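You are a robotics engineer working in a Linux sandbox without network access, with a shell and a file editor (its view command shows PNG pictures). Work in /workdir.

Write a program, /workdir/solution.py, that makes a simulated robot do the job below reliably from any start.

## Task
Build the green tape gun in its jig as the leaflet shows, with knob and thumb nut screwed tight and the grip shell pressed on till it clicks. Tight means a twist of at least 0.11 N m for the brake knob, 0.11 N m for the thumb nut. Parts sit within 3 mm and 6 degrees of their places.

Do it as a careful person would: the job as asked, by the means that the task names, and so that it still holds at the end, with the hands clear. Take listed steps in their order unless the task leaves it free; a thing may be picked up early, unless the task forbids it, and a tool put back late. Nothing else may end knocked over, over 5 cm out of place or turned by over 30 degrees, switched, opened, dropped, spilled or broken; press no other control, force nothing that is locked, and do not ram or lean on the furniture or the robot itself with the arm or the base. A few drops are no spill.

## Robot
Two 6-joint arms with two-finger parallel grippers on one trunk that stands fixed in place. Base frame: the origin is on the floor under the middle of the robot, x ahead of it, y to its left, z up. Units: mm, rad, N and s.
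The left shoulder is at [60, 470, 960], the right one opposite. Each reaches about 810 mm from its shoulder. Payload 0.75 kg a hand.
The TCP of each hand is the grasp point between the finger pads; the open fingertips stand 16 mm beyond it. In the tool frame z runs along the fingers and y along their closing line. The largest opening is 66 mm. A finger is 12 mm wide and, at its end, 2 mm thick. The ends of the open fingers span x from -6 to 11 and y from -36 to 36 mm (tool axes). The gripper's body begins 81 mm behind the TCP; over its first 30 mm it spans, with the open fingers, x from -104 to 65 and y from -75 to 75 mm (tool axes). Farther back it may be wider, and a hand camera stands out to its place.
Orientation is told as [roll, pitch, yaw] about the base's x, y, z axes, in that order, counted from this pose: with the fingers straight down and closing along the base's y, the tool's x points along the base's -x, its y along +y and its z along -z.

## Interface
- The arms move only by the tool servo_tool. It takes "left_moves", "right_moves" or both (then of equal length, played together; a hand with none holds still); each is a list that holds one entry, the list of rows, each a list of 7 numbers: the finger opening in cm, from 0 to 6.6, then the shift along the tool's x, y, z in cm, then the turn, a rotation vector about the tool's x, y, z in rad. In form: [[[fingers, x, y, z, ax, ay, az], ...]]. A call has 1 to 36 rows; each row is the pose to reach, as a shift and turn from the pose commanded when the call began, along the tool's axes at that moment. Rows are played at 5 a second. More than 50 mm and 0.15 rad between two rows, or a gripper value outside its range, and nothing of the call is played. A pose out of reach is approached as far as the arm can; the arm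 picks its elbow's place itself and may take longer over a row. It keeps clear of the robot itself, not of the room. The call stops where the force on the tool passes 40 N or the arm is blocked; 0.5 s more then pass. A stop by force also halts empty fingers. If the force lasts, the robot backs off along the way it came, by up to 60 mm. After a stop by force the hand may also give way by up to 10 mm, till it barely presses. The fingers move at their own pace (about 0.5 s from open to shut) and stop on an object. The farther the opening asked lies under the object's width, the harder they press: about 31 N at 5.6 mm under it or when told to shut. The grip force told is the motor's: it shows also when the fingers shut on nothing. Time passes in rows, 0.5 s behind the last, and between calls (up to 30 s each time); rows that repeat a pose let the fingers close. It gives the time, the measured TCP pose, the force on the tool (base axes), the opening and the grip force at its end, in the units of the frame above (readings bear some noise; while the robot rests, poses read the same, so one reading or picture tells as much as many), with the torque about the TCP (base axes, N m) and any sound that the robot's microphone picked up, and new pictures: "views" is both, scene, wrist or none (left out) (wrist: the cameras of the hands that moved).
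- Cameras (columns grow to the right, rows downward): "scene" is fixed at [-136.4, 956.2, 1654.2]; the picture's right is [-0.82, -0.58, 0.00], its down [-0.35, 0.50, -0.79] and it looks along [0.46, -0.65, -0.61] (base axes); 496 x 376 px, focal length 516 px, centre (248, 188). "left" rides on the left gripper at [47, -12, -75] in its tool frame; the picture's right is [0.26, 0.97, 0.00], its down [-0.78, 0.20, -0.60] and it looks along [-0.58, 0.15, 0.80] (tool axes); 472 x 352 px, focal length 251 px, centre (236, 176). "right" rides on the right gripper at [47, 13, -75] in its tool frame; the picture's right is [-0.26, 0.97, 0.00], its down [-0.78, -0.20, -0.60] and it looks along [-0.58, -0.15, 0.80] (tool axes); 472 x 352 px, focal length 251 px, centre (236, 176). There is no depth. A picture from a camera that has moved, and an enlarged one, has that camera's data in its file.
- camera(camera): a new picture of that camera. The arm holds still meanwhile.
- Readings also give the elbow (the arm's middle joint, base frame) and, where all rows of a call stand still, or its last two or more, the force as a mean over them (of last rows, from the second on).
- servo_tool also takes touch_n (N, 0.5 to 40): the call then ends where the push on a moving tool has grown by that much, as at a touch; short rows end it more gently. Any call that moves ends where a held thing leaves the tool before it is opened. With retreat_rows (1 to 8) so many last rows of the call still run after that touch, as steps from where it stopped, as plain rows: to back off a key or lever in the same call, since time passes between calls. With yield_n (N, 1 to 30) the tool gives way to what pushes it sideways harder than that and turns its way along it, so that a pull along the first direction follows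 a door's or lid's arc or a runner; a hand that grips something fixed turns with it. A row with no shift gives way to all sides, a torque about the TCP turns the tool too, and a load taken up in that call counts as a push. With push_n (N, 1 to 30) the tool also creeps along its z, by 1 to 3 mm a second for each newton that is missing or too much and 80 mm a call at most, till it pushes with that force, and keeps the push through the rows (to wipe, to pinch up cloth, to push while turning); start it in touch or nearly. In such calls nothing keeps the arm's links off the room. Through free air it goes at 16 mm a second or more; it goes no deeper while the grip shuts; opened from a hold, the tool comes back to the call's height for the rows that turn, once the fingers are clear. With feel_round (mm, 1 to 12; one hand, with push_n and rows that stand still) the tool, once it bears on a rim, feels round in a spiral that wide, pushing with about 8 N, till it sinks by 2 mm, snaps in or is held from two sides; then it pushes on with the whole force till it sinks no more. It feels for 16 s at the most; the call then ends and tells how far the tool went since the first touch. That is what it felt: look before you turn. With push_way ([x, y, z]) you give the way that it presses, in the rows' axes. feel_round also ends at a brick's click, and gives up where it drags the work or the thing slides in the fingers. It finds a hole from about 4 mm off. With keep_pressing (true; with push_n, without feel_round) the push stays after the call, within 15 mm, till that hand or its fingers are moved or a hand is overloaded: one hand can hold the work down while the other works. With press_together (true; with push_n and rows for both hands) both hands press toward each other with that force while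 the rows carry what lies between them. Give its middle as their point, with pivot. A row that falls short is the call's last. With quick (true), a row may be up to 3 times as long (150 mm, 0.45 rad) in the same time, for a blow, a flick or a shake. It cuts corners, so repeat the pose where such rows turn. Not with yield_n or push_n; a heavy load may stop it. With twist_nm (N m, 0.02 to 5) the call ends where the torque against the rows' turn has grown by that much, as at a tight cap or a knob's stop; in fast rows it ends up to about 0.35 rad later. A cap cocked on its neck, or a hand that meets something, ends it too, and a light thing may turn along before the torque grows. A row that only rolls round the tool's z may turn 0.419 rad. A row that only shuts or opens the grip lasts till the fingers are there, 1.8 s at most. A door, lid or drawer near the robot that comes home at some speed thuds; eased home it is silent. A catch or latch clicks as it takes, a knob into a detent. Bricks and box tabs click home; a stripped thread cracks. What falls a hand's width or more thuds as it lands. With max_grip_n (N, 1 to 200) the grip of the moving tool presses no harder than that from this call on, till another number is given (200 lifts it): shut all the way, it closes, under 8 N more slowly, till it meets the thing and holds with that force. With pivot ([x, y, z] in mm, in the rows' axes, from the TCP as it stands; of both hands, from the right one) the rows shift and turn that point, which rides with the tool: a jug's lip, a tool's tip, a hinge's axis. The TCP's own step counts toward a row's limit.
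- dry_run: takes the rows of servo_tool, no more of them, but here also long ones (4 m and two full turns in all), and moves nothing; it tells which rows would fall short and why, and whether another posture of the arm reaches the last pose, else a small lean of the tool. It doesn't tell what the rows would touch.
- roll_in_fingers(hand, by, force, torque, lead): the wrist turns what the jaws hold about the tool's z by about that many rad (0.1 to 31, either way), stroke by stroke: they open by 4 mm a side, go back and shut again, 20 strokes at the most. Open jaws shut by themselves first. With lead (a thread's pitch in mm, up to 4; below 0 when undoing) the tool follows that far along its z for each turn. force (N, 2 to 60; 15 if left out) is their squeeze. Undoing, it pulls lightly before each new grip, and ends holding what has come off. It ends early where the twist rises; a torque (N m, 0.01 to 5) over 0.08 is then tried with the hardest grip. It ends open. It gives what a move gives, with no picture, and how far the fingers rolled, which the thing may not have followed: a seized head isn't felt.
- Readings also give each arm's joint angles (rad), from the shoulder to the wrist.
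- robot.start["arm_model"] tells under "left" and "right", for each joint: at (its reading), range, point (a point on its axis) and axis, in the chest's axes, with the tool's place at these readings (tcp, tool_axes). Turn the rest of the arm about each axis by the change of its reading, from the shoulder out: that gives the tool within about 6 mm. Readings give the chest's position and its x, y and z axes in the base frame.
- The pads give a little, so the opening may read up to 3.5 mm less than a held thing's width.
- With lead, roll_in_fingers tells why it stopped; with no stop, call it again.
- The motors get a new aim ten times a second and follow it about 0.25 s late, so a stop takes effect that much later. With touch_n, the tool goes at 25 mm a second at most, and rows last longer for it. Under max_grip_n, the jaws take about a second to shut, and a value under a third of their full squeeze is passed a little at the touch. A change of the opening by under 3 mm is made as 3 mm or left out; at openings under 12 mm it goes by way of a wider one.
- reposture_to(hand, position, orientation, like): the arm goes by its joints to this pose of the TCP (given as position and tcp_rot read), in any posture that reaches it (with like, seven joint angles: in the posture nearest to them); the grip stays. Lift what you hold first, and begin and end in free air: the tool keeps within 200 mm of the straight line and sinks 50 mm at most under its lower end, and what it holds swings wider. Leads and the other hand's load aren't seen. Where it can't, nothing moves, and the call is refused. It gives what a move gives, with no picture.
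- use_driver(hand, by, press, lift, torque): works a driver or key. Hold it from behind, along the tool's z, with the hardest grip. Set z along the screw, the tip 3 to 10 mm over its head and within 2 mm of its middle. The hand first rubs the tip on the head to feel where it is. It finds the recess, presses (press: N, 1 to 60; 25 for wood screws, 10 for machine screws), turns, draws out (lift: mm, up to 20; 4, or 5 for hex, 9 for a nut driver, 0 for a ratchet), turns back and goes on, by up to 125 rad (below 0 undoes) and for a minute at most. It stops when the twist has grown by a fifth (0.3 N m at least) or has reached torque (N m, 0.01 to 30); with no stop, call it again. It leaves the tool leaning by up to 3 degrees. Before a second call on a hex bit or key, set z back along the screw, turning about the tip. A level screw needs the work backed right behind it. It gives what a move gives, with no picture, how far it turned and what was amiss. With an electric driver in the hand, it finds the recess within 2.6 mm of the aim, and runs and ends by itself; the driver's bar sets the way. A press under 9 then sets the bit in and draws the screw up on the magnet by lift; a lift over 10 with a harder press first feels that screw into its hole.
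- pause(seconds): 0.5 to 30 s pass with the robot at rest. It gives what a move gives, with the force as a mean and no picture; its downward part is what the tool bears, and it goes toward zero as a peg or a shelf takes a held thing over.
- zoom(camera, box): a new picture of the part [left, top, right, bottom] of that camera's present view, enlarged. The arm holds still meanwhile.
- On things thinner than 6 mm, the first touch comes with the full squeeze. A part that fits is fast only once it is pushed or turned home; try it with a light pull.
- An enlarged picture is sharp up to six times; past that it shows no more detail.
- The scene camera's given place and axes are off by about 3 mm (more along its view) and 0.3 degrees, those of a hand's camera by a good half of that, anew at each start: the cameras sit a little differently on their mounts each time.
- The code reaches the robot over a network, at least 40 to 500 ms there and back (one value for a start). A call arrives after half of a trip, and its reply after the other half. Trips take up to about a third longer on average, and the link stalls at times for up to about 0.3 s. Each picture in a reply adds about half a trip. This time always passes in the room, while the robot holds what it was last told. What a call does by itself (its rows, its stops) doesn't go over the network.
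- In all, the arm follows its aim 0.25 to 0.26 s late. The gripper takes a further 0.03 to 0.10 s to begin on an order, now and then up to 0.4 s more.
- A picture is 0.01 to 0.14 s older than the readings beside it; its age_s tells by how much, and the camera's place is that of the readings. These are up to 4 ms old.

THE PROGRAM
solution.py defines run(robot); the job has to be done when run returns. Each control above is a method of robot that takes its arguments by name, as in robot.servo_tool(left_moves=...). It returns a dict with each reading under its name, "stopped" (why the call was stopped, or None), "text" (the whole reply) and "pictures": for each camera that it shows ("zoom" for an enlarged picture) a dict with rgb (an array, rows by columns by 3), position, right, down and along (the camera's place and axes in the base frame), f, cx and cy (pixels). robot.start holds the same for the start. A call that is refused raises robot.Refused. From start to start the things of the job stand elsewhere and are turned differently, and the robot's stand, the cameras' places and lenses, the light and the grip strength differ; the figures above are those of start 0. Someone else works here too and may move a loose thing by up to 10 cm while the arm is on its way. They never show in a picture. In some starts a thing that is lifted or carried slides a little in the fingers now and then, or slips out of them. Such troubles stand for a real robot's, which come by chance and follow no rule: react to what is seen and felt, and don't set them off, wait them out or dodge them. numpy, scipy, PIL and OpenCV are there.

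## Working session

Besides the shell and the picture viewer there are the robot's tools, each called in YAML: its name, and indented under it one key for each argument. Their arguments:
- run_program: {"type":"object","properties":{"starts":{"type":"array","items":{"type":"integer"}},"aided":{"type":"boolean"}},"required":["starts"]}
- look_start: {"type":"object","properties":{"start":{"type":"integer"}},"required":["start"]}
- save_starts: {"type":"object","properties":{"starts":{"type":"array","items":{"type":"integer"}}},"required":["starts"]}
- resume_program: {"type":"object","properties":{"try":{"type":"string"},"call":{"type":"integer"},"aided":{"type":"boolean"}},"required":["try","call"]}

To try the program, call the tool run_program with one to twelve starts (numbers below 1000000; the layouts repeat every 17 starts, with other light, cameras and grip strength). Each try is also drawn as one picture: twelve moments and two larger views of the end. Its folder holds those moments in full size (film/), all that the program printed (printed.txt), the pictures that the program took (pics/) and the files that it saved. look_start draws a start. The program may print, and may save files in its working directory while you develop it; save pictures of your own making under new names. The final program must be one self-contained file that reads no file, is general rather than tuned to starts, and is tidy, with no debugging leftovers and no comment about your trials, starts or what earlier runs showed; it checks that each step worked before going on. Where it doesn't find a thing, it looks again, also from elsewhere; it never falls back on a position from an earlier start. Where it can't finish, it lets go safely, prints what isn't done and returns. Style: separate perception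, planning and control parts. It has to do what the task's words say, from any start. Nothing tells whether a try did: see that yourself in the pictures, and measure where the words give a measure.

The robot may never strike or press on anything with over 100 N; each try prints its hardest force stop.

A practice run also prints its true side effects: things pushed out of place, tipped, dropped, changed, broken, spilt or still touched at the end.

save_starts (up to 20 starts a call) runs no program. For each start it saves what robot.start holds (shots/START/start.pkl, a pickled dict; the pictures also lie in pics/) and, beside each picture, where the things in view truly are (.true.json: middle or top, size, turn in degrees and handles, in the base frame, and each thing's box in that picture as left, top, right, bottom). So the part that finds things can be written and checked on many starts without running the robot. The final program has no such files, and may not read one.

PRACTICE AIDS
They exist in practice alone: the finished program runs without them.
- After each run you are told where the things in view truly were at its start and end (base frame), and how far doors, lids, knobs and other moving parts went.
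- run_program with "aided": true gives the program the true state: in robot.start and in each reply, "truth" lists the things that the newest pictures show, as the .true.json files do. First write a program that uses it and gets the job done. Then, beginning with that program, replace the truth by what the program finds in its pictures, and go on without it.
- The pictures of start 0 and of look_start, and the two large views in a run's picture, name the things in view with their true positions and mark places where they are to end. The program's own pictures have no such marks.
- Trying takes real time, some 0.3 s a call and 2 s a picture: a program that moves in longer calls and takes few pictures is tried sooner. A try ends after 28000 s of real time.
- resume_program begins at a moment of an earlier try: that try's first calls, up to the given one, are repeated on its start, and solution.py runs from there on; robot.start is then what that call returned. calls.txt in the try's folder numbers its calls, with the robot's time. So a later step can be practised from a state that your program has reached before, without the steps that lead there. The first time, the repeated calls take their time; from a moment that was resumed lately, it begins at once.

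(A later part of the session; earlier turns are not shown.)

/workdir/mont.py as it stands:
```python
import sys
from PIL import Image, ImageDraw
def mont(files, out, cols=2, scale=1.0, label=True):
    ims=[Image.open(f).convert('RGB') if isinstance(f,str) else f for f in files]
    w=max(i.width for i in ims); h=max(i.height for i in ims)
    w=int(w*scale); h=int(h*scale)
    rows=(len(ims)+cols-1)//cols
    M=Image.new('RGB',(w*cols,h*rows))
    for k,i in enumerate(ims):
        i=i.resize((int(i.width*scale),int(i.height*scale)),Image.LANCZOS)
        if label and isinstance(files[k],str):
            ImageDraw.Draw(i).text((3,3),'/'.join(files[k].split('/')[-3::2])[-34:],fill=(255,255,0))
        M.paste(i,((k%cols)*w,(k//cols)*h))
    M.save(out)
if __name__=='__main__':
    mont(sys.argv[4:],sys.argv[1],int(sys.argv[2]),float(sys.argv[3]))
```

```bash
cd /workdir; cat src/10_geometry.py src/40_calibration.py; sed -n 150,182p runs/023_start34/calls.txt | cut -c1-220
```

```text
# ======================================================================
# Geometry: rigid transforms (4 x 4, mm) and the arms' kinematics
# ======================================================================

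UP = np.array([0.0, 0.0, 1.0])
TOOL_DOWN = np.diag([-1.0, 1.0, -1.0])


def rigid(rotation=None, shift=None):
    pose = np.eye(4)
    if rotation is not None:
        pose[:3, :3] = rotation
    if shift is not None:
        pose[:3, 3] = shift
    return pose


def inverse(pose):
    return rigid(pose[:3, :3].T, -pose[:3, :3].T @ pose[:3, 3])


def grid(*axes):
    """Every combination of the values, one to a row."""
    return np.stack(np.meshgrid(*axes, indexing="ij"), -1).reshape(-1, len(axes))


def apply(pose, points):
    return np.asarray(points, float) @ pose[:3, :3].T + pose[:3, 3]


def shifted(pose, shift):
    """The pose, or stack of poses, moved along the outer axes."""
    moved = np.array(pose)
    moved[..., :3, 3] += shift
    return moved


def unit(vectors):
    vectors = np.asarray(vectors, float)
    return vectors / (np.linalg.norm(vectors, axis=-1, keepdims=True) + 1e-12)


def rotation(vector):
    return cv2.Rodrigues(np.asarray(vector, float))[0]


def rotation_vector(matrix):
    return Rotation.from_matrix(matrix[:3, :3]).as_rotvec()


def rot_x(degrees):
    return rotation([np.radians(degrees), 0, 0])


def rot_y(degrees):
    return rotation([0, np.radians(degrees), 0])


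def rot_z(degrees):
    return rotation([0, 0, np.radians(degrees)])


def rotation_between(a, b):
    """The smallest rotation that takes direction a to direction b."""
    a, b = unit(a), unit(b)
    axis = np.cross(a, b)
    if np.linalg.norm(axis) < 1e-9:
        axis = np.cross(a, [0.6, 0.48, 0.64])
    return rotation(unit(axis) * np.arccos(np.clip(a @ b, -1, 1)))


def angle_between(a, b):
    return np.degrees(np.arccos(np.clip(unit(a) @ unit(b), -1, 1)))


def nudged(pose, twist):
    """The pose shifted by twist[:3] and turned about its origin by twist[3:]."""
    return rigid(rotation(twist[3:]) @ pose[:3, :3], pose[:3, 3] + twist[:3])


def difference(pose, origin):
    """The twist with which nudged() takes origin to pose."""
    turn = rotation_vector(pose[:3, :3] @ origin[:3, :3].T)
    return np.concatenate([pose[:3, 3] - origin[:3, 3], turn])


def gap(pose, other):
    """Distance (mm) and angle (degrees) between two poses."""
    twist = difference(pose, other)
    return np.linalg.norm(twist[:3]), np.degrees(np.linalg.norm(twist[3:]))


def blend(first, last, share):
    return nudged(first, share * difference(last, first))


def tool_rotation(heading, lean, roll=0.0):
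    """Fingers down, leaned towards the heading, then rolled (degrees)."""
    return rot_z(heading) @ rot_y(-lean) @ TOOL_DOWN @ rot_z(roll)


def spin(axis, angles):
    """A stack of poses turned about the x (0), y (1) or z (2) axis."""
    angles = np.asarray(angles, float)
    poses = np.tile(np.eye(4), angles.shape + (1, 1))
    i, j = (axis + 1) % 3, (axis + 2) % 3
    poses[..., i, i] = poses[..., j, j] = np.cos(angles)
    poses[..., j, i] = np.sin(angles)
    poses[..., i, j] = -np.sin(angles)
    return poses


class Linkage:
    """One arm's nominal kinematics in the base frame; works on stacks too."""

    UPPER, FORE, HAND = 305.94, 300.0, 199.7
    CRANK = np.arctan2(60.0, 300.0)
    MOVING = [0, 1, 3, 4, 5, 6]

    def __init__(self, side, start):
        model = start["arm_model"][side]
        self.shoulder = np.array(start["chest position"]) + model["point"][1]
        self.low, self.high = np.array(model["range"])[self.MOVING].T
        self.signs = np.array([-1, 1, 1, -1, 1, -1]) if side == "left" else np.ones(6)

    def links(self, joints):
        """Frames at the elbow, at the wrist (before it bends) and at the TCP."""
        a = np.moveaxis(np.asarray(joints) * self.signs, -1, 0)
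        upper = rigid(None, self.shoulder) @ spin(2, a[0]) @ spin(1, a[1] + self.CRANK)
        elbow = upper @ rigid(None, UP * self.UPPER) @ spin(1, a[2] - self.CRANK)
        wrist = elbow @ rigid(None, UP * self.FORE) @ spin(2, a[3])
        return elbow, wrist, wrist @ spin(1, a[4]) @ spin(2, a[5]) @ rigid(None, UP * self.HAND)

    def forward(self, joints):
        return self.links(joints)[2]

    def solve(self, poses, near=None):
        """Joints for the poses, elbow up and the wrist bent the nearer way; NaN where out of reach."""
        wrist = poses[..., :3, 3] - poses[..., :3, 2] * self.HAND - self.shoulder
        span = np.linalg.norm(wrist, axis=-1)
        span = np.where((span < self.UPPER + self.FORE) & (span > 100), span, np.nan)
        yaw = np.arctan2(wrist[..., 1], wrist[..., 0])
        slope = np.arccos(wrist[..., 2] / span)
        spare = (self.UPPER ** 2 - self.FORE ** 2) / span
        upper = slope - np.arccos((span + spare) / (2 * self.UPPER)) - self.CRANK
        fore = slope + np.arccos((span - spare) / (2 * self.FORE))
        turn = spin(1, -fore) @ spin(2, -yaw) @ poses
        twist = np.arctan2(turn[..., 1, 2], turn[..., 0, 2]) * self.signs[3]
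        way = np.where(np.cos(twist - (0 if near is None else near[..., 3])) < 0, -1, 1)
        return np.stack([yaw, upper, fore - upper,
                         np.arctan2(way * turn[..., 1, 2], way * turn[..., 0, 2]),
                         way * np.arccos(np.clip(turn[..., 2, 2], -1, 1)),
                         np.arctan2(way * turn[..., 2, 1], -way * turn[..., 2, 0])], -1) * self.signs

    def room(self, joints):
        """Radians left to a limit or a straight elbow."""
        low = np.maximum(self.low, [-np.inf, -np.inf, self.CRANK + 0.16, -np.inf, -np.inf, -np.inf])
        return np.nan_to_num(np.minimum(joints - low, self.high - joints).min(-1), nan=-1.0)

    def loads(self, joints):
        """Levers (m) of the elbow, wrist and hand about each joint that gravity loads."""
        elbow, wrist, tool = self.links(joints)
        hinge = elbow[..., :3, 1]
        moment = np.cross(UP, tool[..., :3, 2]) * self.HAND / 1000
        fore = (np.cross(UP, elbow[..., :3, 2]) * hinge).sum(-1) * self.FORE / 1000
        upper = (np.cross(UP, elbow[..., :3, 3] - self.shoulder) * hinge).sum(-1) / 1000
        hand = (moment * hinge).sum(-1)
        roll = (moment * wrist[..., :3, 2]).sum(-1) * self.signs[3]
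        bend = (moment * wrist[..., :3, 1]).sum(-1)
        none = np.zeros_like(upper)
        return np.stack([none, 1.4 * upper + fore + 0.4 * hand, fore + 0.4 * hand,
                         0.4 * roll, 0.4 * bend, none], -1)


SIDES = ("left", "right")


def opposite(side):
    return SIDES[1 - SIDES.index(side)]


class Calibration:
    """Where the hands truly are, learnt from what their cameras see of the work.

    The unknowns are the base's place and, for each arm, the joints' zeros,
    their bending under load and the place of the TCP.
    """

    ARM_SPREAD = np.r_[np.radians([1, 1, 1, 2, 2, 2]), np.radians([0, 1.5, 2, 6, 6, 0]), 1.5, 1.5, 1.5]
    SPREAD = np.r_[30, 30, 10, np.radians([0.3, 0.3, 3]), ARM_SPREAD, ARM_SPREAD]
    SCATTER = np.linalg.inv(certainty(1.0, 0.25))

    def __init__(self, start):
        self.linkages = {side: Linkage(side, start) for side in SIDES}
        self.mounts = {side: Placed(CAMERA_MOUNTS[side], certainty(1.5, 0.25)) for side in SIDES}
        self.anchor(rigid(None, [530.0, 0.0, BOARD_TOP]))

    def anchor(self, board):
        """Start afresh from a rough pose of the board in the base frame."""
        self.board = board
        self.values = np.zeros(len(self.SPREAD))
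        self.covariance = np.eye(len(self.SPREAD))
        self.loosen(0, 0)

    def loosen(self, mm, degrees):
        """Keep what has been learnt, but allow for the board having slid and turned by about so much."""
        loose = [0, 1, 5]
        self.covariance[loose, loose] += (np.array([mm, mm, np.radians(degrees)]) / self.SPREAD[loose]) ** 2
        self.belief, self.sightings = (self.values, np.linalg.inv(self.covariance)), []

    def _unpack(self, side, values):
        values = (self.values if values is None else values) * self.SPREAD
        own = values[6:].reshape(2, -1)[SIDES.index(side)]
        return inverse(nudged(self.board, values[:6])), own[:6], own[6:12], rigid(None, own[12:])

    @property
    def base(self):
        return self._unpack(SIDES[0], None)[0]

    def tool(self, side, joints, values=None):
        base, zeros, bending, tip = self._unpack(side, values)
        linkage = self.linkages[side]
        return base @ linkage.forward(joints + zeros + bending * linkage.loads(joints)) @ tip

    def joints(self, side, poses, near=None):
        """The readings at which the hand truly has these poses."""
        base, zeros, bending, tip = self._unpack(side, None)
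        linkage = self.linkages[side]
        joints = linkage.solve(inverse(base) @ poses @ inverse(tip), near) - zeros
        return joints - bending * linkage.loads(joints)

    def _slopes(self, side, joints):
        """Camera poses at the readings, and their twists by each unknown."""
        poses = np.array([self.tool(side, joints, self.values + step) @ self.mounts[side].pose
                          for step in np.r_[np.zeros((1, len(self.values))), 1e-3 * np.eye(len(self.values))]])
        turn = poses[1:, ..., :3, :3] @ np.swapaxes(poses[0, ..., :3, :3], -1, -2)
        twists = np.concatenate([poses[1:, ..., :3, 3] - poses[0, ..., :3, 3], turn[..., [2, 0, 1], [1, 2, 0]]], -1)
        return poses[0], np.moveaxis(twists, 0, -1) / 1e-3

    def camera(self, side, joints):
        pose, slopes = self._slopes(side, joints)
        return Placed(pose, np.linalg.inv(slopes @ self.covariance @ slopes.T + 2 * self.SCATTER))

    def learn(self, side, joints, camera):
        """Take in a camera whose pose was fitted to the work."""
        seen = np.linalg.inv(camera.spread) - camera.prior + certainty(100, 30)
        pose = nudged(camera.pose, np.linalg.solve(seen, camera.prior @ difference(camera.pose, camera.expected)))
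        self.sightings.append((side, joints, pose, np.linalg.inv(np.linalg.inv(seen) + self.SCATTER)))
        for _ in range(3 if len(self.sightings) < 12 else 1):
            self._solve()

    def _solve(self):
        normal = self.belief[1].copy()
        pull = normal @ (self.belief[0] - self.values)
        for side in SIDES:
            own = [s[1:] for s in self.sightings if s[0] == side]
            if not own:
                continue
            poses, slopes = self._slopes(side, np.array([s[0] for s in own]))
            for (_, seen, weight), pose, slope in zip(own, poses, slopes):
                miss = difference(seen, pose)
                expected = np.linalg.inv(np.linalg.inv(weight) + slope @ self.covariance @ slope.T)
                weight = weight / (1 + miss @ expected @ miss / 25)
                normal += slope.T @ weight @ slope
                pull = pull + slope.T @ weight @ miss
        self.covariance = np.linalg.inv(normal)
        self.values = self.values + self.covariance @ pull


150 303.0 s servo_tool
151 303.1 s camera
152 303.4 s camera
153 303.6 s zoom
154 305.4 s reposture_to
155 307.0 s servo_tool
156 313.1 s servo_tool
157 315.0 s servo_tool
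158 316.6 s servo_tool
159 320.2 s servo_tool
160 320.4 s camera
161 322.6 s servo_tool
162 324.6 s servo_tool
163 326.6 s servo_tool
164 328.6 s servo_tool
165 330.2 s servo_tool
166 330.4 s camera
167 330.6 s zoom
168 332.3 s servo_tool
169 333.1 s servo_tool
170 334.5 s servo_tool
171 336.8 s servo_tool
172 338.2 s servo_tool
173 340.6 s servo_tool
174 340.7 s camera
175 340.9 s zoom
176 346.6 s servo_tool
177 350.8 s servo_tool
178 352.2 s servo_tool
179 353.4 s servo_tool
180 354.2 s servo_tool
181 355.0 s servo_tool
182 356.6 s servo_tool
```

```bash
cd /workdir; grep -v "^== check\|found" runs/023_start34/trace.txt | cut -c1-170 | head -32; echo; grep -v "^== check\|found" runs/023_start41/trace.txt | cut -c1-170 | head -60
```

```text
[31 83s] seen guide v1 sup 0.83 sc 6.5 [ 154.9 -224.4   -5.2] tilt 89 ([157, -223, -7], 90, -94) n2
[34 89s] at grasp guide right [-0.2 -0.9 -0.2] 6.3 0
[36 91s] shut guide 12.8 13.55618
[39 93s] held guide v2 sup 0.73 sc 3.4 [ 155.  -226.9   27.5] tilt 92 ([155, -225, 27], 86, -101) n2 in [ 6.2 -0.3 16.3] w 12.6
[39 93s] move guide right hand over
[44 110s] offered guide v3 sup 0.77 sc 3.4 [-40.6 -83.4 183.2] tilt 148 ([-41, -84, 181], 33, -40) n2 in [ 4.2  0.3 17.7] w 12.6
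[46 114s] at grasp guide left [-1.6  0.2 -0.3]
[48 117s] shut guide 13.0 14
[54 120s] unregistered right [0. 0.] [ -86.  -221.8  152.4]
[54 120s] held guide v4 sup 0.72 sc 2.8 [-39.6 -83.7 182.6] tilt 147 ([-41, -84, 182], 33, -40) n4 in [ 8.9 -0.3 23.4] w 13.0
[55 129s] move guide left seat
[63 144s] held guide v5 sup 0.76 sc 3.6 [-17.9  -4.1  87.9] tilt 179 ([-18, -5, 87], 1, -94) n4 in [ 8.2 -0.3 24.5] w 12.8
[63 144s] line up guide [ 1.3 -1.7  4.4] 0.8
[66 151s] lower guide 0 [0.5 0.  1.9] [-0.1 -0.9  2.3]
[70 151s] held guide v6 sup 0.76 sc 3.6 [-16.2  -6.   84.5] tilt 179 ([-17, -6, 84], 0, -95) n4 in [ 8.5 -0.1 24.1] w 12.8
[71 154s] lower guide 0 [-0.8  0.5  0.1] [-0.8  0.8  2.3]
[72 155s] lower guide 0 [ 0.  -0.1  1.2] [ 0.3 -0.9  1.1]
[73 157s] lower guide 0 [-0.   0.2  1.4] [ 1.  -0.2  1.3]
[74 158s] lower guide 0 [ 0.  -0.2  1. ] [ 0.4 -0.8  1.9]
[75 160s] lower guide 0 [-0.3  0.5 -0.4] [0.  0.3 1.4]
[76 162s] lower guide 0 [-0.4  0.5  0.6] [-0.8 -0.4  1.6]
[77 163s] lower guide 0 [-0.5  0.5 -0.3] [-1.1  0.   2.7]
[85 169s] seen guide v7 sup 0.76 sc 4.1 [-16.2  -5.5  28.5] tilt 180 ([-17, -6, 29], 0, -94) n4
[89 186s] far right [8.6 0.8] [  30.9 -507.2   58. ]
[89 186s] seen shell v8 sup 0.67 sc 4.6 [ 101.7 -366.7    6.8] tilt 11 ([98, -363, 5], 12, -112) n2
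[92 194s] at grasp shell right [0.6 0.2 0.1] 4.2 1.5
[94 196s] shut shell 32.4 33
[97 198s] held shell v9 sup 0.67 sc 2.6 [ 101.4 -361.1   44.7] tilt 12 ([98, -363, 44], 11, -109) n2 in [-30.5  -0.9  40.6] w 32.4
[97 198s] move shell right seat
[103 211s] held shell v10 sup 0.67 sc 4.6 [ 40.7 -76.1  45.6] tilt 1 ([40, -76, 45], 1, -90) n3 in [-31.6  -0.9  39.4] w 32.4
[103 211s] line up shell [ 0.3  3.1 -0.5] 1.0
[109 219s] held shell v11 sup 0.66 sc 4.4 [ 41.4 -73.1  46. ] tilt 0 ([41, -74, 45], 1, -91) n3 in [-30.2   1.3  37.1] w 32.4

[31 84s] seen shell v1 sup 0.83 sc 4.9 [  76.5 -368.3    5.6] tilt 90 ([80, -369, 3], 90, -1) n2
[34 88s] seen shell v2 sup 0.85 sc 4.7 [  74.1 -368.1    6.7] tilt 90 ([80, -369, 3], 90, -1) n2
[37 93s] seen shell v3 sup 0.84 sc 4.6 [  74.1 -368.3    6.7] tilt 90 ([80, -369, 3], 90, -1) n2
[40 99s] at grasp shell right [-0.3  0.   0.5] 2.0 1.0
[42 101s] shut shell 14.1 14.2
[44 103s] held shell v4 sup 0.79 sc 2.5 [  71.4 -367.8   43.4] tilt 91 ([78, -368, 40], 89, -1) n1 in [ 3.9  0.9 15.5] w 14.1
[44 103s] move shell right hand over
[49 123s] offered shell v5 sup 0.47 sc 1.0 [-80.4  63.8 170.3] tilt 44 ([-82, 65, 171], 136, 4) n2 in [ 4.4  0.6 16.2] w 14.1
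[49 123s] at grasp shell left [  3.3 -28.1 -44.4]
[53 131s] held shell v6 sup 0.81 sc 2.7 [-88.8  60.6 178.5] tilt 52 ([-82, 65, 171], 136, 4) n1 in [ 4.4  0.6 16.2] w 14.1
!! shell: the other hand could not take it over
[53 131s] move shell right hand over
[58 147s] offered shell v7 sup 0.45 sc 0.1 [-81.2  -6.8 172.3] tilt 38 ([-83, -4, 174], 145, 16) n2 in [ 6.9  0.1 15.7] w 14.1
[58 147s] at grasp shell left [ 16.1 -26.1 -47.4]
[62 156s] held shell v8 sup 0.83 sc 2.3 [-90.7 -11.8 180.8] tilt 46 ([-83, -4, 174], 145, 16) n1 in [ 6.9  0.1 15.7] w 14.1
!! shell: the other hand could not take it over
[62 156s] move shell right hand over
[67 177s] offered shell v9 sup 0.42 sc -1.1 [-73.3  -7.1 174.8] tilt 22 ([-69, -7, 178], 164, -18) n2 in [ 8.  -0.6 15. ] w 14.1
[67 177s] at grasp shell left [ 16.8 -20.8 -47.2]
[71 185s] held shell v10 sup 0.79 sc 1.7 [-80.7  -9.3 180.9] tilt 27 ([-68, -7, 179], 164, -18) n1 in [ 8.  -0.6 15. ] w 14.1
!! shell: the other hand could not take it over
[71 185s] move shell right hand over
[76 205s] offered shell v11 sup 0.51 sc 1.0 [-70.7  -0.1 190.7] tilt 63 ([-71, 0, 188], 118, 13) n2 in [ 8.4 -0.4 14.6] w 14.1
[88 228s] at grasp shell left [-0.3 -0.4  0.1]
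[90 230s] shut shell 32.6 33
[93 234s] unregistered left [0. 0.] [-181.8    5.5  139. ]
[95 234s] unregistered right [0. 0.] [-160.3 -122.   150.8]
[95 234s] held shell v12 sup 0.49 sc 3.3 [-69.7   0.5 191. ] tilt 62 ([-70, -1, 189], 117, 13) n3 in [-26.1   0.4  23.8] w 32.6
[97 244s] unregistered left [0. 0.] [-181.8    5.5  139. ]
[99 244s] unregistered right [0. 0.] [-227.6   44.8  334. ]
[99 244s] held shell v13 sup 0.43 sc -0.0 [-68.8  -0.7 191.6] tilt 64 ([-70, -1, 190], 117, 13) n3 in [-26.1   0.4  23.8] w 32.6
[100 250s] move shell left hand over
[105 262s] offered shell v14 sup 0.44 sc -0.1 [-64.4  85.3 202.6] tilt 70 ([-64, 85, 202], 111, -83) n2 in [-28.3   0.8  28.1] w 32.6
[105 262s] at grasp shell right [ 25.6  24.1 -32.5]
[109 270s] held shell v15 sup 0.45 sc -0.1 [-62.5  82.8 202.8] tilt 71 ([-64, 85, 201], 112, -83) n1 in [-28.3   0.8  28.1] w 32.6
[113 274s] held shell v16 sup 0.43 sc 0.3 [-63.3  84.3 202.6] tilt 67 ([-64, 85, 201], 112, -83) n3 in [-28.3   0.8  28.1] w 32.6
!! shell: the other hand could not take it over
[113 274s] move shell left hand over
[119 291s] offered shell v17 sup 0.48 sc 0.8 [-68.3 -59.6 187. ] tilt 23 ([-68, -58, 188], 157, -76) n2 in [-27.1   0.6  25.7] w 32.6
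[119 291s] at grasp shell right [ -3.3  20.8 -42.3]
[123 299s] held shell v18 sup 0.51 sc 0.3 [-67.5 -60.6 188.5] tilt 23 ([-69, -58, 188], 157, -76) n1 in [-27.1   0.6  25.7] w 32.6
!! shell: the other hand could not take it over
[123 299s] move shell left hand over
[128 309s] offered shell v19 sup 0.46 sc 0.4 [-70.5  15.  184.7] tilt 34 ([-70, 14, 185], 145, -82) n2 in [-27.    0.9  25.2] w 32.6
[128 309s] at grasp shell right [  9.9  29.6 -36.4]
[132 316s] held shell v20 sup 0.49 sc 1.1 [-70.6  15.2 187.2] tilt 32 ([-70, 14, 186], 145, -82) n1 in [-27.    0.9  25.2] w 32.6
[136 322s] held shell v21 sup 0.44 sc 0.5 [-68.1  13.6 186.4] tilt 34 ([-70, 14, 186], 145, -82) n3 in [-27.    0.9  25.2] w 32.6
!! shell: the other hand could not take it over
[136 322s] move shell left hand over
[142 338s] offered shell v22 sup 0.52 sc 1.8 [-66.7  13.6 179.2] tilt 25 ([-67, 14, 180], 159, -74) n2 in [-26.6   0.6  25.4] w 32.6
[146 346s] at grasp shell right [-0.1  0.5 -0. ]
[148 349s] shut shell 32.6 33
[153 352s] held shell v23 sup 0.39 sc 0.8 [-69.   10.9 179.9] tilt 18 ([-69, 12, 180], 159, -74) n3 in [15.1  0.7 25.2] w 32.6
[158 365s] held shell v24 sup 0.37 sc 1.1 [-70.4  11.  179.3] tilt 20 ([-69, 12, 180], 159, -75) n3 in [15.1  0.7 25.2] w 32.6
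[159 374s] move shell right seat
[165 384s] held shell v25 sup 0.37 sc 0.8 [ 46.9 -73.6  46.3] tilt 3 ([47, -73, 47], 178, -90) n3 in [14.7 -2.  23. ] w 32.6
[169 394s] held shell v26 sup 0.35 sc 0.2 [ 47.9 -71.6  46.7] tilt 8 ([48, -73, 46], 178, -90) n3 in [14.7 -2.  23. ] w 32.6
[169 394s] line up shell [-7.5 -1.5 -1.7] 8.4
[173 399s] held shell v27 sup 0.41 sc -0.4 [ 41.3 -74.6  48.5] tilt 5 ([41, -75, 46], 174, -88) n3 in [17.1 -0.8 22.9] w 32.6
[178 412s] held shell v28 sup 0.40 sc 2.4 [ 41.5 -74.9  45.1] tilt 4 ([41, -75, 45], 174, -88) n3 in [17.1 -0.8 22.9] w 32.6
```

```bash
cd /workdir; cat src/20_shapes.py | sed -n 1,60p; cat src/25_models.py
```

```text
# ======================================================================
# Shapes: solids, meshes and the models of everything in the job
# ======================================================================


COLOUR_NAMES = ("open", "wood", "blue", "plate", "steel", "green", "black", "red", "card",
                "felt", "rubber", "white", "yellow", "brass", "finger", "hole", "paper")


class Solid:
    """Rings of equally many corners, joined into a closed surface."""

    def __init__(self, rings, colours, drawn=True):
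        self.rings = np.array(rings, float)
        bands = len(self.rings) + 1
        self.colours = [colours] * bands if isinstance(colours, str) else colours
        self.drawn = drawn

    def moved(self, pose):
        return Solid(apply(pose, self.rings), self.colours, self.drawn)


def circle(radius, centre=(0, 0), sides=24):
    turn = np.arange(sides) * 2 * np.pi / sides
    return np.c_[np.cos(turn), np.sin(turn)] * radius + centre


def rectangle(length, width, centre=(0, 0), degrees=0.0):
    corners = np.array([[1, 1], [-1, 1], [-1, -1], [1, -1]]) * [length, width] / 2
    return corners @ rot_z(degrees)[:2, :2].T + centre


def rounded(outline, radii, steps=4):
    """A polygon with its corners replaced by arcs."""
    outline = np.asarray(outline, float)
    points = []
    for i, radius in enumerate(np.broadcast_to(radii, len(outline))):
        corner = outline[i]
        if radius == 0:
            points.append(corner)
            continue
        back = unit(outline[i - 1] - corner)
        ahead = unit(outline[(i + 1) % len(outline)] - corner)
        half = np.arccos(back @ ahead) / 2
        centre = corner + unit(back + ahead) * radius / np.sin(half)
        first = corner + back * radius / np.tan(half) - centre
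        last = corner + ahead * radius / np.tan(half) - centre
        for share in np.linspace(0, 1, steps + 1):
            points.append(centre + radius * unit(first + share * (last - first)))
    return np.array(points)


def level(outline, z):
    return np.c_[outline, np.full(len(outline), float(z))]


def prism(outline, bottom, top, colour, drawn=True):
    """An anticlockwise outline, extruded along z."""
    return Solid([level(outline, bottom), level(outline, top)], colour, drawn)

BOARD = (260.0, 700.0, 14.0)
BOARD_TOP = 754.0
PLATE = 3.0
POST_TOP = 55.0
POST_HEADING = 118.0
AXLE = np.array([45.6, 75.5])
MIDDLE_POST = np.array([-32.7, 25.3])
SQUARE_POST = MIDDLE_POST + 35.0 * rot_z(POST_HEADING)[:2, 0]
GUIDE_POST = MIDDLE_POST - 35.0 * rot_z(POST_HEADING)[:2, 0]
HANDLE = rigid(rot_z(-90), [41.9, -72.9, 27.0])


def handle_outline():
    along = np.r_[-55.8, np.linspace(-49, 49, 22), 55.8]
    front = np.c_[along, -15.5 - 1.23 * np.cos(2 * np.pi * (along - 2.0) / 27.7)]
    t = np.linspace(-1, 1, 9)
    back = np.c_[-55.8 * t, 17.0 - 1.1 * t - 2.0 * t ** 2]
    radii = np.zeros(len(front) + len(back))
    radii[[0, len(front) - 1, len(front), -1]] = 2.7
    return rounded(np.r_[front, back], radii, 2)


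def post(centre, radius, shoulder, tip, top):
    return lathe([(radius, PLATE), (radius, shoulder), (tip, shoulder + 0.01),
                  (tip, top - 1.5), (tip - 1, top)], "steel", centre, 16)


def frame_solids():
    plate = [(78.4, 67.5), (66.4, 101.6), (31.3, 107.5), (-60.7, 67.6),
             (-52.5, 17.2), (-22.6, -20.7), (61.5, -20.7)]
    peg = [(3, 0), (3, 5), (2, 6)]
    return [prism(rounded(plate, 7.6), 0, PLATE, "plate"),
            post(AXLE, 4, 66.2, 3, 78), post(MIDDLE_POST, 4, POST_TOP, 3, 74.4),
            post(GUIDE_POST, 3, POST_TOP, 2, 61.5),
            prism(rectangle(6.4, 6.4, SQUARE_POST, POST_HEADING), PLATE, POST_TOP, "steel"),
            lathe([(2, POST_TOP), (2, 60), (1, 61.5)], "steel", SQUARE_POST, 16),
            prism(rectangle(31.7, 9, (41.6, -11.6)), PLATE, 27.3, "plate"),
            decal(rectangle(36, 9, (11.6, 11.3), POST_HEADING), PLATE, "paper"),
            prism(handle_outline(), -13.8, 0, "green").moved(HANDLE),
            lathe(peg, "green", (34, 0), 12).moved(HANDLE),
            lathe(peg, "green", (-34, 0), 12).moved(HANDLE)]


def board_solids():
    blocks = [(29.6, 7.7, (74.5, 22.5), 78.9, 5.4), (29.6, 7.7, (-16.5, 91.7), 23.5, 5.4),
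              (29.6, 7.7, (-61.2, 41.8), 98.9, 5.4), (29.6, 7.7, (-41.2, -4.5), 128.2, 5.4),
              (30, 15.3, (37.7, -103), 0, 11.7), (8, 15.3, (18.7, -103), 0, 20.5),
              (8, 15.3, (63, -103), 0, 20.5), (6, 6, (-45, -300), 0, 13),
              (40, 7.5, (25.6, -237), 0, 7.3), (40, 7.5, (25.6, -273), 0, 7.3)]
    pegs = [(2.8, (-60, -225)), (3.8, (-60, -160)), (3.6, (-75, 175))]
    return ([prism(rectangle(*BOARD[:2]), -BOARD[2], 0, "wood"), decal(rectangle(12, 100, (-119, 288)), 0, "paper")]
            + [prism(rectangle(*block[:4]), 0, block[4], "blue") for block in blocks]
            + [lathe([(radius, 0), (radius, 13)], "blue", centre, 12) for radius, centre in pegs])


def bores(outline, height):
    return [decal(outline, height, "hole"), decal(outline, 0, "hole", -1)]


def part_solids():
    """Each part as it sits in the gun, with its origin under the middle of its bore."""
    hub = [(44, 0), (44, 2), (35, 2.01), (35, 48.5), (32, 48.51), (32, 2.5), (11, 2.51), (11, 61)]
    roll = [(38.1, 0), (41.2, 0), (51, 0), (51, 48), (41.2, 48), (38.1, 48), (38.1, 0)]
    return {
        "washer": [lathe([(17, 0), (17, 4)], "felt", sides=32)] + bores(circle(4.7), 4),
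        "hub": [lathe(hub, "black", sides=48), decal(circle(4.4), 61, "hole")],
        "roll": [lathe(roll, ["open", "card", "red", "red", "red", "card", "card", "open"], sides=48)],
        "knob": [lathe([(14.6, 0), (14.6, 11.8), (14.2, 11.81), (14.2, 14), (12, 16)], "green", sides=32),
                 decal(circle(3.5), 0, "hole", -1)],
        "guide": [lathe([(7, 0), (7, 51.5)], "white")] + bores(circle(3.4), 51.5),
        "rubber": [lathe([(14.3, 0), (15, 0.8), (15, 50.7), (14.3, 51.5)], "rubber", sides=32)]
        + bores(circle(4.4), 51.5),
        "wiper": [prism(rectangle(13.8, 13.8), 0, 51.5, "yellow"),
                  prism(rectangle(37.1, 1.4, (25.45, 0)), 2, 49.5, "yellow")] + bores(rectangle(7.5, 7.5), 51.5),
        "cheek": [prism(rounded(rectangle(98, 28), 7), 0, 7, "green")] + bores(circle(3.3, sides=16), 7)
        + bores(circle(2.3, (35, 0), 16), 7) + bores(circle(2.3, (-35, 0), 16), 7),
        "nut": [lathe([(6.9, 0), (6.9, 2.8), (12, 2.81), (12, 12)], "brass")] + bores(circle(3.4), 12),
        "shell": [prism(handle_outline(), 0, 14.2, "green"), decal(rectangle(69.5, 15.7, (7.7, 0)), 14.2, "rubber")],
    }


FINGER_SECTIONS = [(-81, -20, 20, 8.5, 28), (-62, -22, 22, 7, 28), (-53, -28.5, 29.5, 6, 28),
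                   (-46, -28, 27, 5.5, 27.5), (-35, -20.1, 18.4, 5.2, 24.8), (16, -1.4, 8.7, 0, 1)]
HAND_BOXES = [((-21, -75, -105), (22, 75, -81)), ((-36, -36, -142), (36, 36, -95)),
              ((-104, -40, -148), (-36, 40, -105)), ((-28, -28, -235), (28, 28, -140)),
              ((22, -34, -100), (65, 34, -68))]
CAMERA_MOUNTS = {"left": rigid(rotation(np.radians([-31.14, -23.97, 72.45])), [47.2, -12.4, -74.6]),
                 "right": rigid(rotation(np.radians([-25.64, -33.36, 100.78])), [47.1, 12.6, -75.4])}


def finger_solids(opening):
    """Both fingers in the tool frame; only the tapering tips have trustworthy edges."""
    solids = []
    for side in (1, -1):
        rings = [level(np.array([[high, outer], [low, outer], [low, inner], [high, inner]])[::side]
                       * [1, side] + [0, side * opening / 2], z)
                 for z, low, high, inner, outer in FINGER_SECTIONS]
        solids += [Solid(rings[-2:], ["open", "finger", "finger"]), Solid(rings[:-1], "finger", False)]
    return solids


def hand_solids(opening):
    boxes = [prism(rectangle(*np.subtract(high, low)[:2], np.add(high, low)[:2] / 2), low[2], high[2], "finger", False)
             for low, high in HAND_BOXES]
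    return finger_solids(opening) + boxes


FRAME_MESH = Mesh(frame_solids())
BOARD_MESH = Mesh(board_solids(), 2.0)


class Part:
    """A part's shape and looks, where it goes, and the turns that leave it the same."""

    def __init__(self, name, colour, seat, is_round=True, twins=()):
        self.name, self.colour, self.seat, self.round = name, colour, seat, is_round
        self.mesh = Mesh(part_solids()[name], 1.0)
        self.height = np.ptp(self.mesh.corners[:, 2])
        middle = rigid(None, UP * self.mesh.centre[2])
        self.twins = [np.eye(4)] + [middle @ rigid(turn) @ inverse(middle) for turn in twins]
        points, normals, colours = self.mesh.surface(self.mesh.radius / 6)
        own = colours == COLOUR_NAMES.index(colour)
        self.patches, self.patch_normals = points[own], normals[own]
        self.patch_area = (self.mesh.radius / 6) ** 2


def seat_at(centre, z, heading=0.0):
    return rigid(rot_z(heading), [*centre, z])


FLIP = (rot_x(180),)
PARTS = {part.name: part for part in (
    Part("washer", "felt", seat_at(AXLE, PLATE), twins=FLIP),
    Part("hub", "black", seat_at(AXLE, PLATE + 4)),
    Part("roll", "red", seat_at(AXLE, PLATE + 6), twins=FLIP),
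    Part("knob", "green", seat_at(AXLE, PLATE + 65)),
    Part("guide", "white", seat_at(GUIDE_POST, PLATE), twins=FLIP),
    Part("rubber", "rubber", seat_at(MIDDLE_POST, PLATE), twins=FLIP),
    Part("wiper", "yellow", seat_at(SQUARE_POST, PLATE, POST_HEADING), False, FLIP),
    Part("cheek", "green", seat_at(MIDDLE_POST, POST_TOP, POST_HEADING), False, (rot_z(180), rot_x(180), rot_y(180))),
    Part("nut", "brass", seat_at(MIDDLE_POST, POST_TOP + 7)),
    Part("shell", "green", shifted(HANDLE, UP * 1.5), False))}
```

```bash
cd /workdir/runs/023_start41; ls v00[1-6]* v011* v012* v025*; python3 ../../mont.py /tmp/m.png 3 1.0 v001a* v001b* v004a* v005a* v005b* v011b* v012a* v025a* v025c*; cat ../../src/37_measure.py
```

```text
v001.pkl
v001a_seen_shell.jpg
v001b_seen_shell.jpg
v002.pkl
v002a_seen_shell.jpg
v002b_seen_shell.jpg
v003.pkl
v003a_seen_shell.jpg
v003b_seen_shell.jpg
v004.pkl
v004a_held_shell.jpg
v005.pkl
v005a_offered_shell.jpg
v005b_offered_shell.jpg
v006.pkl
v006a_held_shell.jpg
v011.pkl
v011a_offered_shell.jpg
v011b_offered_shell.jpg
v012.pkl
v012a_held_shell.jpg
v012b_held_shell.jpg
v012c_held_shell.jpg
v025.pkl
v025a_held_shell.jpg
v025b_held_shell.jpg
v025c_held_shell.jpg
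# ======================================================================
# Perception: measuring a part from close by
# ======================================================================

Match = namedtuple("Match", "pose support score eye")


def is_sure(match):
    return match.support > 0.5 and match.score > 0


def refit(part, pose, shots, others, spread, reach=14):
    """The part's pose near the given one; the cameras give within their play so that their views can agree."""
    body = Placed(pose, spread, part.mesh, part.name)
    cameras = [shot.camera for shot in shots if not shot.enlarged]
    for camera in cameras:
        camera.expected, camera.prior = camera.pose, camera.play if len(cameras) > 1 else None
    fit([shot for shot in shots if not shot.enlarged], [body], others, reach, 200)
    traces = fit(shots, [body], others, 5, 300)
    score, eye = appraise(part, body, shots, others)[0], cameras[0].pose
    for camera in cameras:
        camera.pose, camera.prior = camera.expected, None
    supports = [support_of([trace for trace in traces if trace.shot.camera is camera]) for camera in cameras]
    return Match(body.pose, min(filter(None, supports), default=0.0), score / part.mesh.radius / len(shots), eye)


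def best_match(matches):
    return max(matches, key=lambda match: match.score)


def measure_lying(part, pose, shots, others):
    """A part that should lie at the pose, though it may be the other way up or a little off."""
    matches = [refit(part, pose, shots, others, certainty(2.5, 3))]
    matches += [refit(part, body.pose, shots, others, certainty(2.5, 3))
                for body in look_alikes(part, Placed(matches[0].pose))]
    if best_match(matches).support < 0.72:
        body = search_fully(part, shots, apply(pose, part.mesh.centre), others, 18)[2]
        matches.append(refit(part, body.pose, shots, others, certainty(2.5, 3), 6))
    return best_match(matches)


def measure_held(part, hand, held, shots, others):
    """A held part, which may have slid along the fingers or swung between them."""
    matches = [refit(part, hand @ held, shots, others, certainty(2.5, 6))]
    if matches[0].support < 0.72:
        pinch = rigid(None, FINGERTIP - 5 * UP)
        slides = grid(np.arange(-16, 17, 2), [0], np.arange(-12, 21, 2)) @ hand[:3, :3].T
        poses = [hand @ pinch @ rigid(rot_y(swing)) @ inverse(pinch) @ start
                 for start in (held, squared(part, held)) for swing in range(-90, 91, 6)]
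        ranked = rank_turns(part, shots, [(pose[:3, :3], apply(pose, part.mesh.centre) + slides) for pose in poses], 2.0)
        matches += [refit(part, rigid(turn, centre - turn @ part.mesh.centre), shots, others, certainty(2.5, 6), 8)
                    for _, turn, centre in ranked[:3]]
    return best_match(matches)


def squared(part, held):
    """The held part turned about the pinch until its nearest faces lie flat on the pads."""
    closing = held[1, :3]
    faces = [UP, unit(closing * [1, 1, 0])] if part.round else np.eye(3)
    face = max(faces, key=lambda face: abs(face @ closing))
    pinch = rigid(None, FINGERTIP - 5 * UP)
    turn = rotation_between(held[:3, :3] @ face * np.sign(face @ closing), [0, 1, 0])
    return pinch @ rigid(turn) @ inverse(pinch) @ held


def measure_offered(part, pose, shots, others):
    """A part in the other hand, whose place is known to some millimetres only."""
    shifts = grid(*[np.arange(-9, 9.1, 1.5)] * 3)
    centre = apply(pose, part.mesh.centre)
    shift = rank_turns(part, shots, [(pose[:3, :3], centre + shifts)], 2.0)[0][2] - centre
    return best_match(refit(part, shifted(pose, offset), shots, others, certainty(3, 3), 10) for offset in (np.zeros(3), shift))


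def measure_seated(part, seat, shots, others):
    """A part that should be on its post, at whatever height."""
    heights = np.outer(np.arange(-2, ENTRY[part.name] - part.seat[2, 3] + 2), UP)
    centre = apply(seat, part.mesh.centre)
    rise = rank_turns(part, shots, [(seat[:3, :3], centre + heights)], 1.6)[0][2] - centre
    return best_match(refit(part, shifted(seat, offset), shots, others, certainty([0.7, 0.7, 3], 2), 6)
                      for offset in (np.zeros(3), rise))
```

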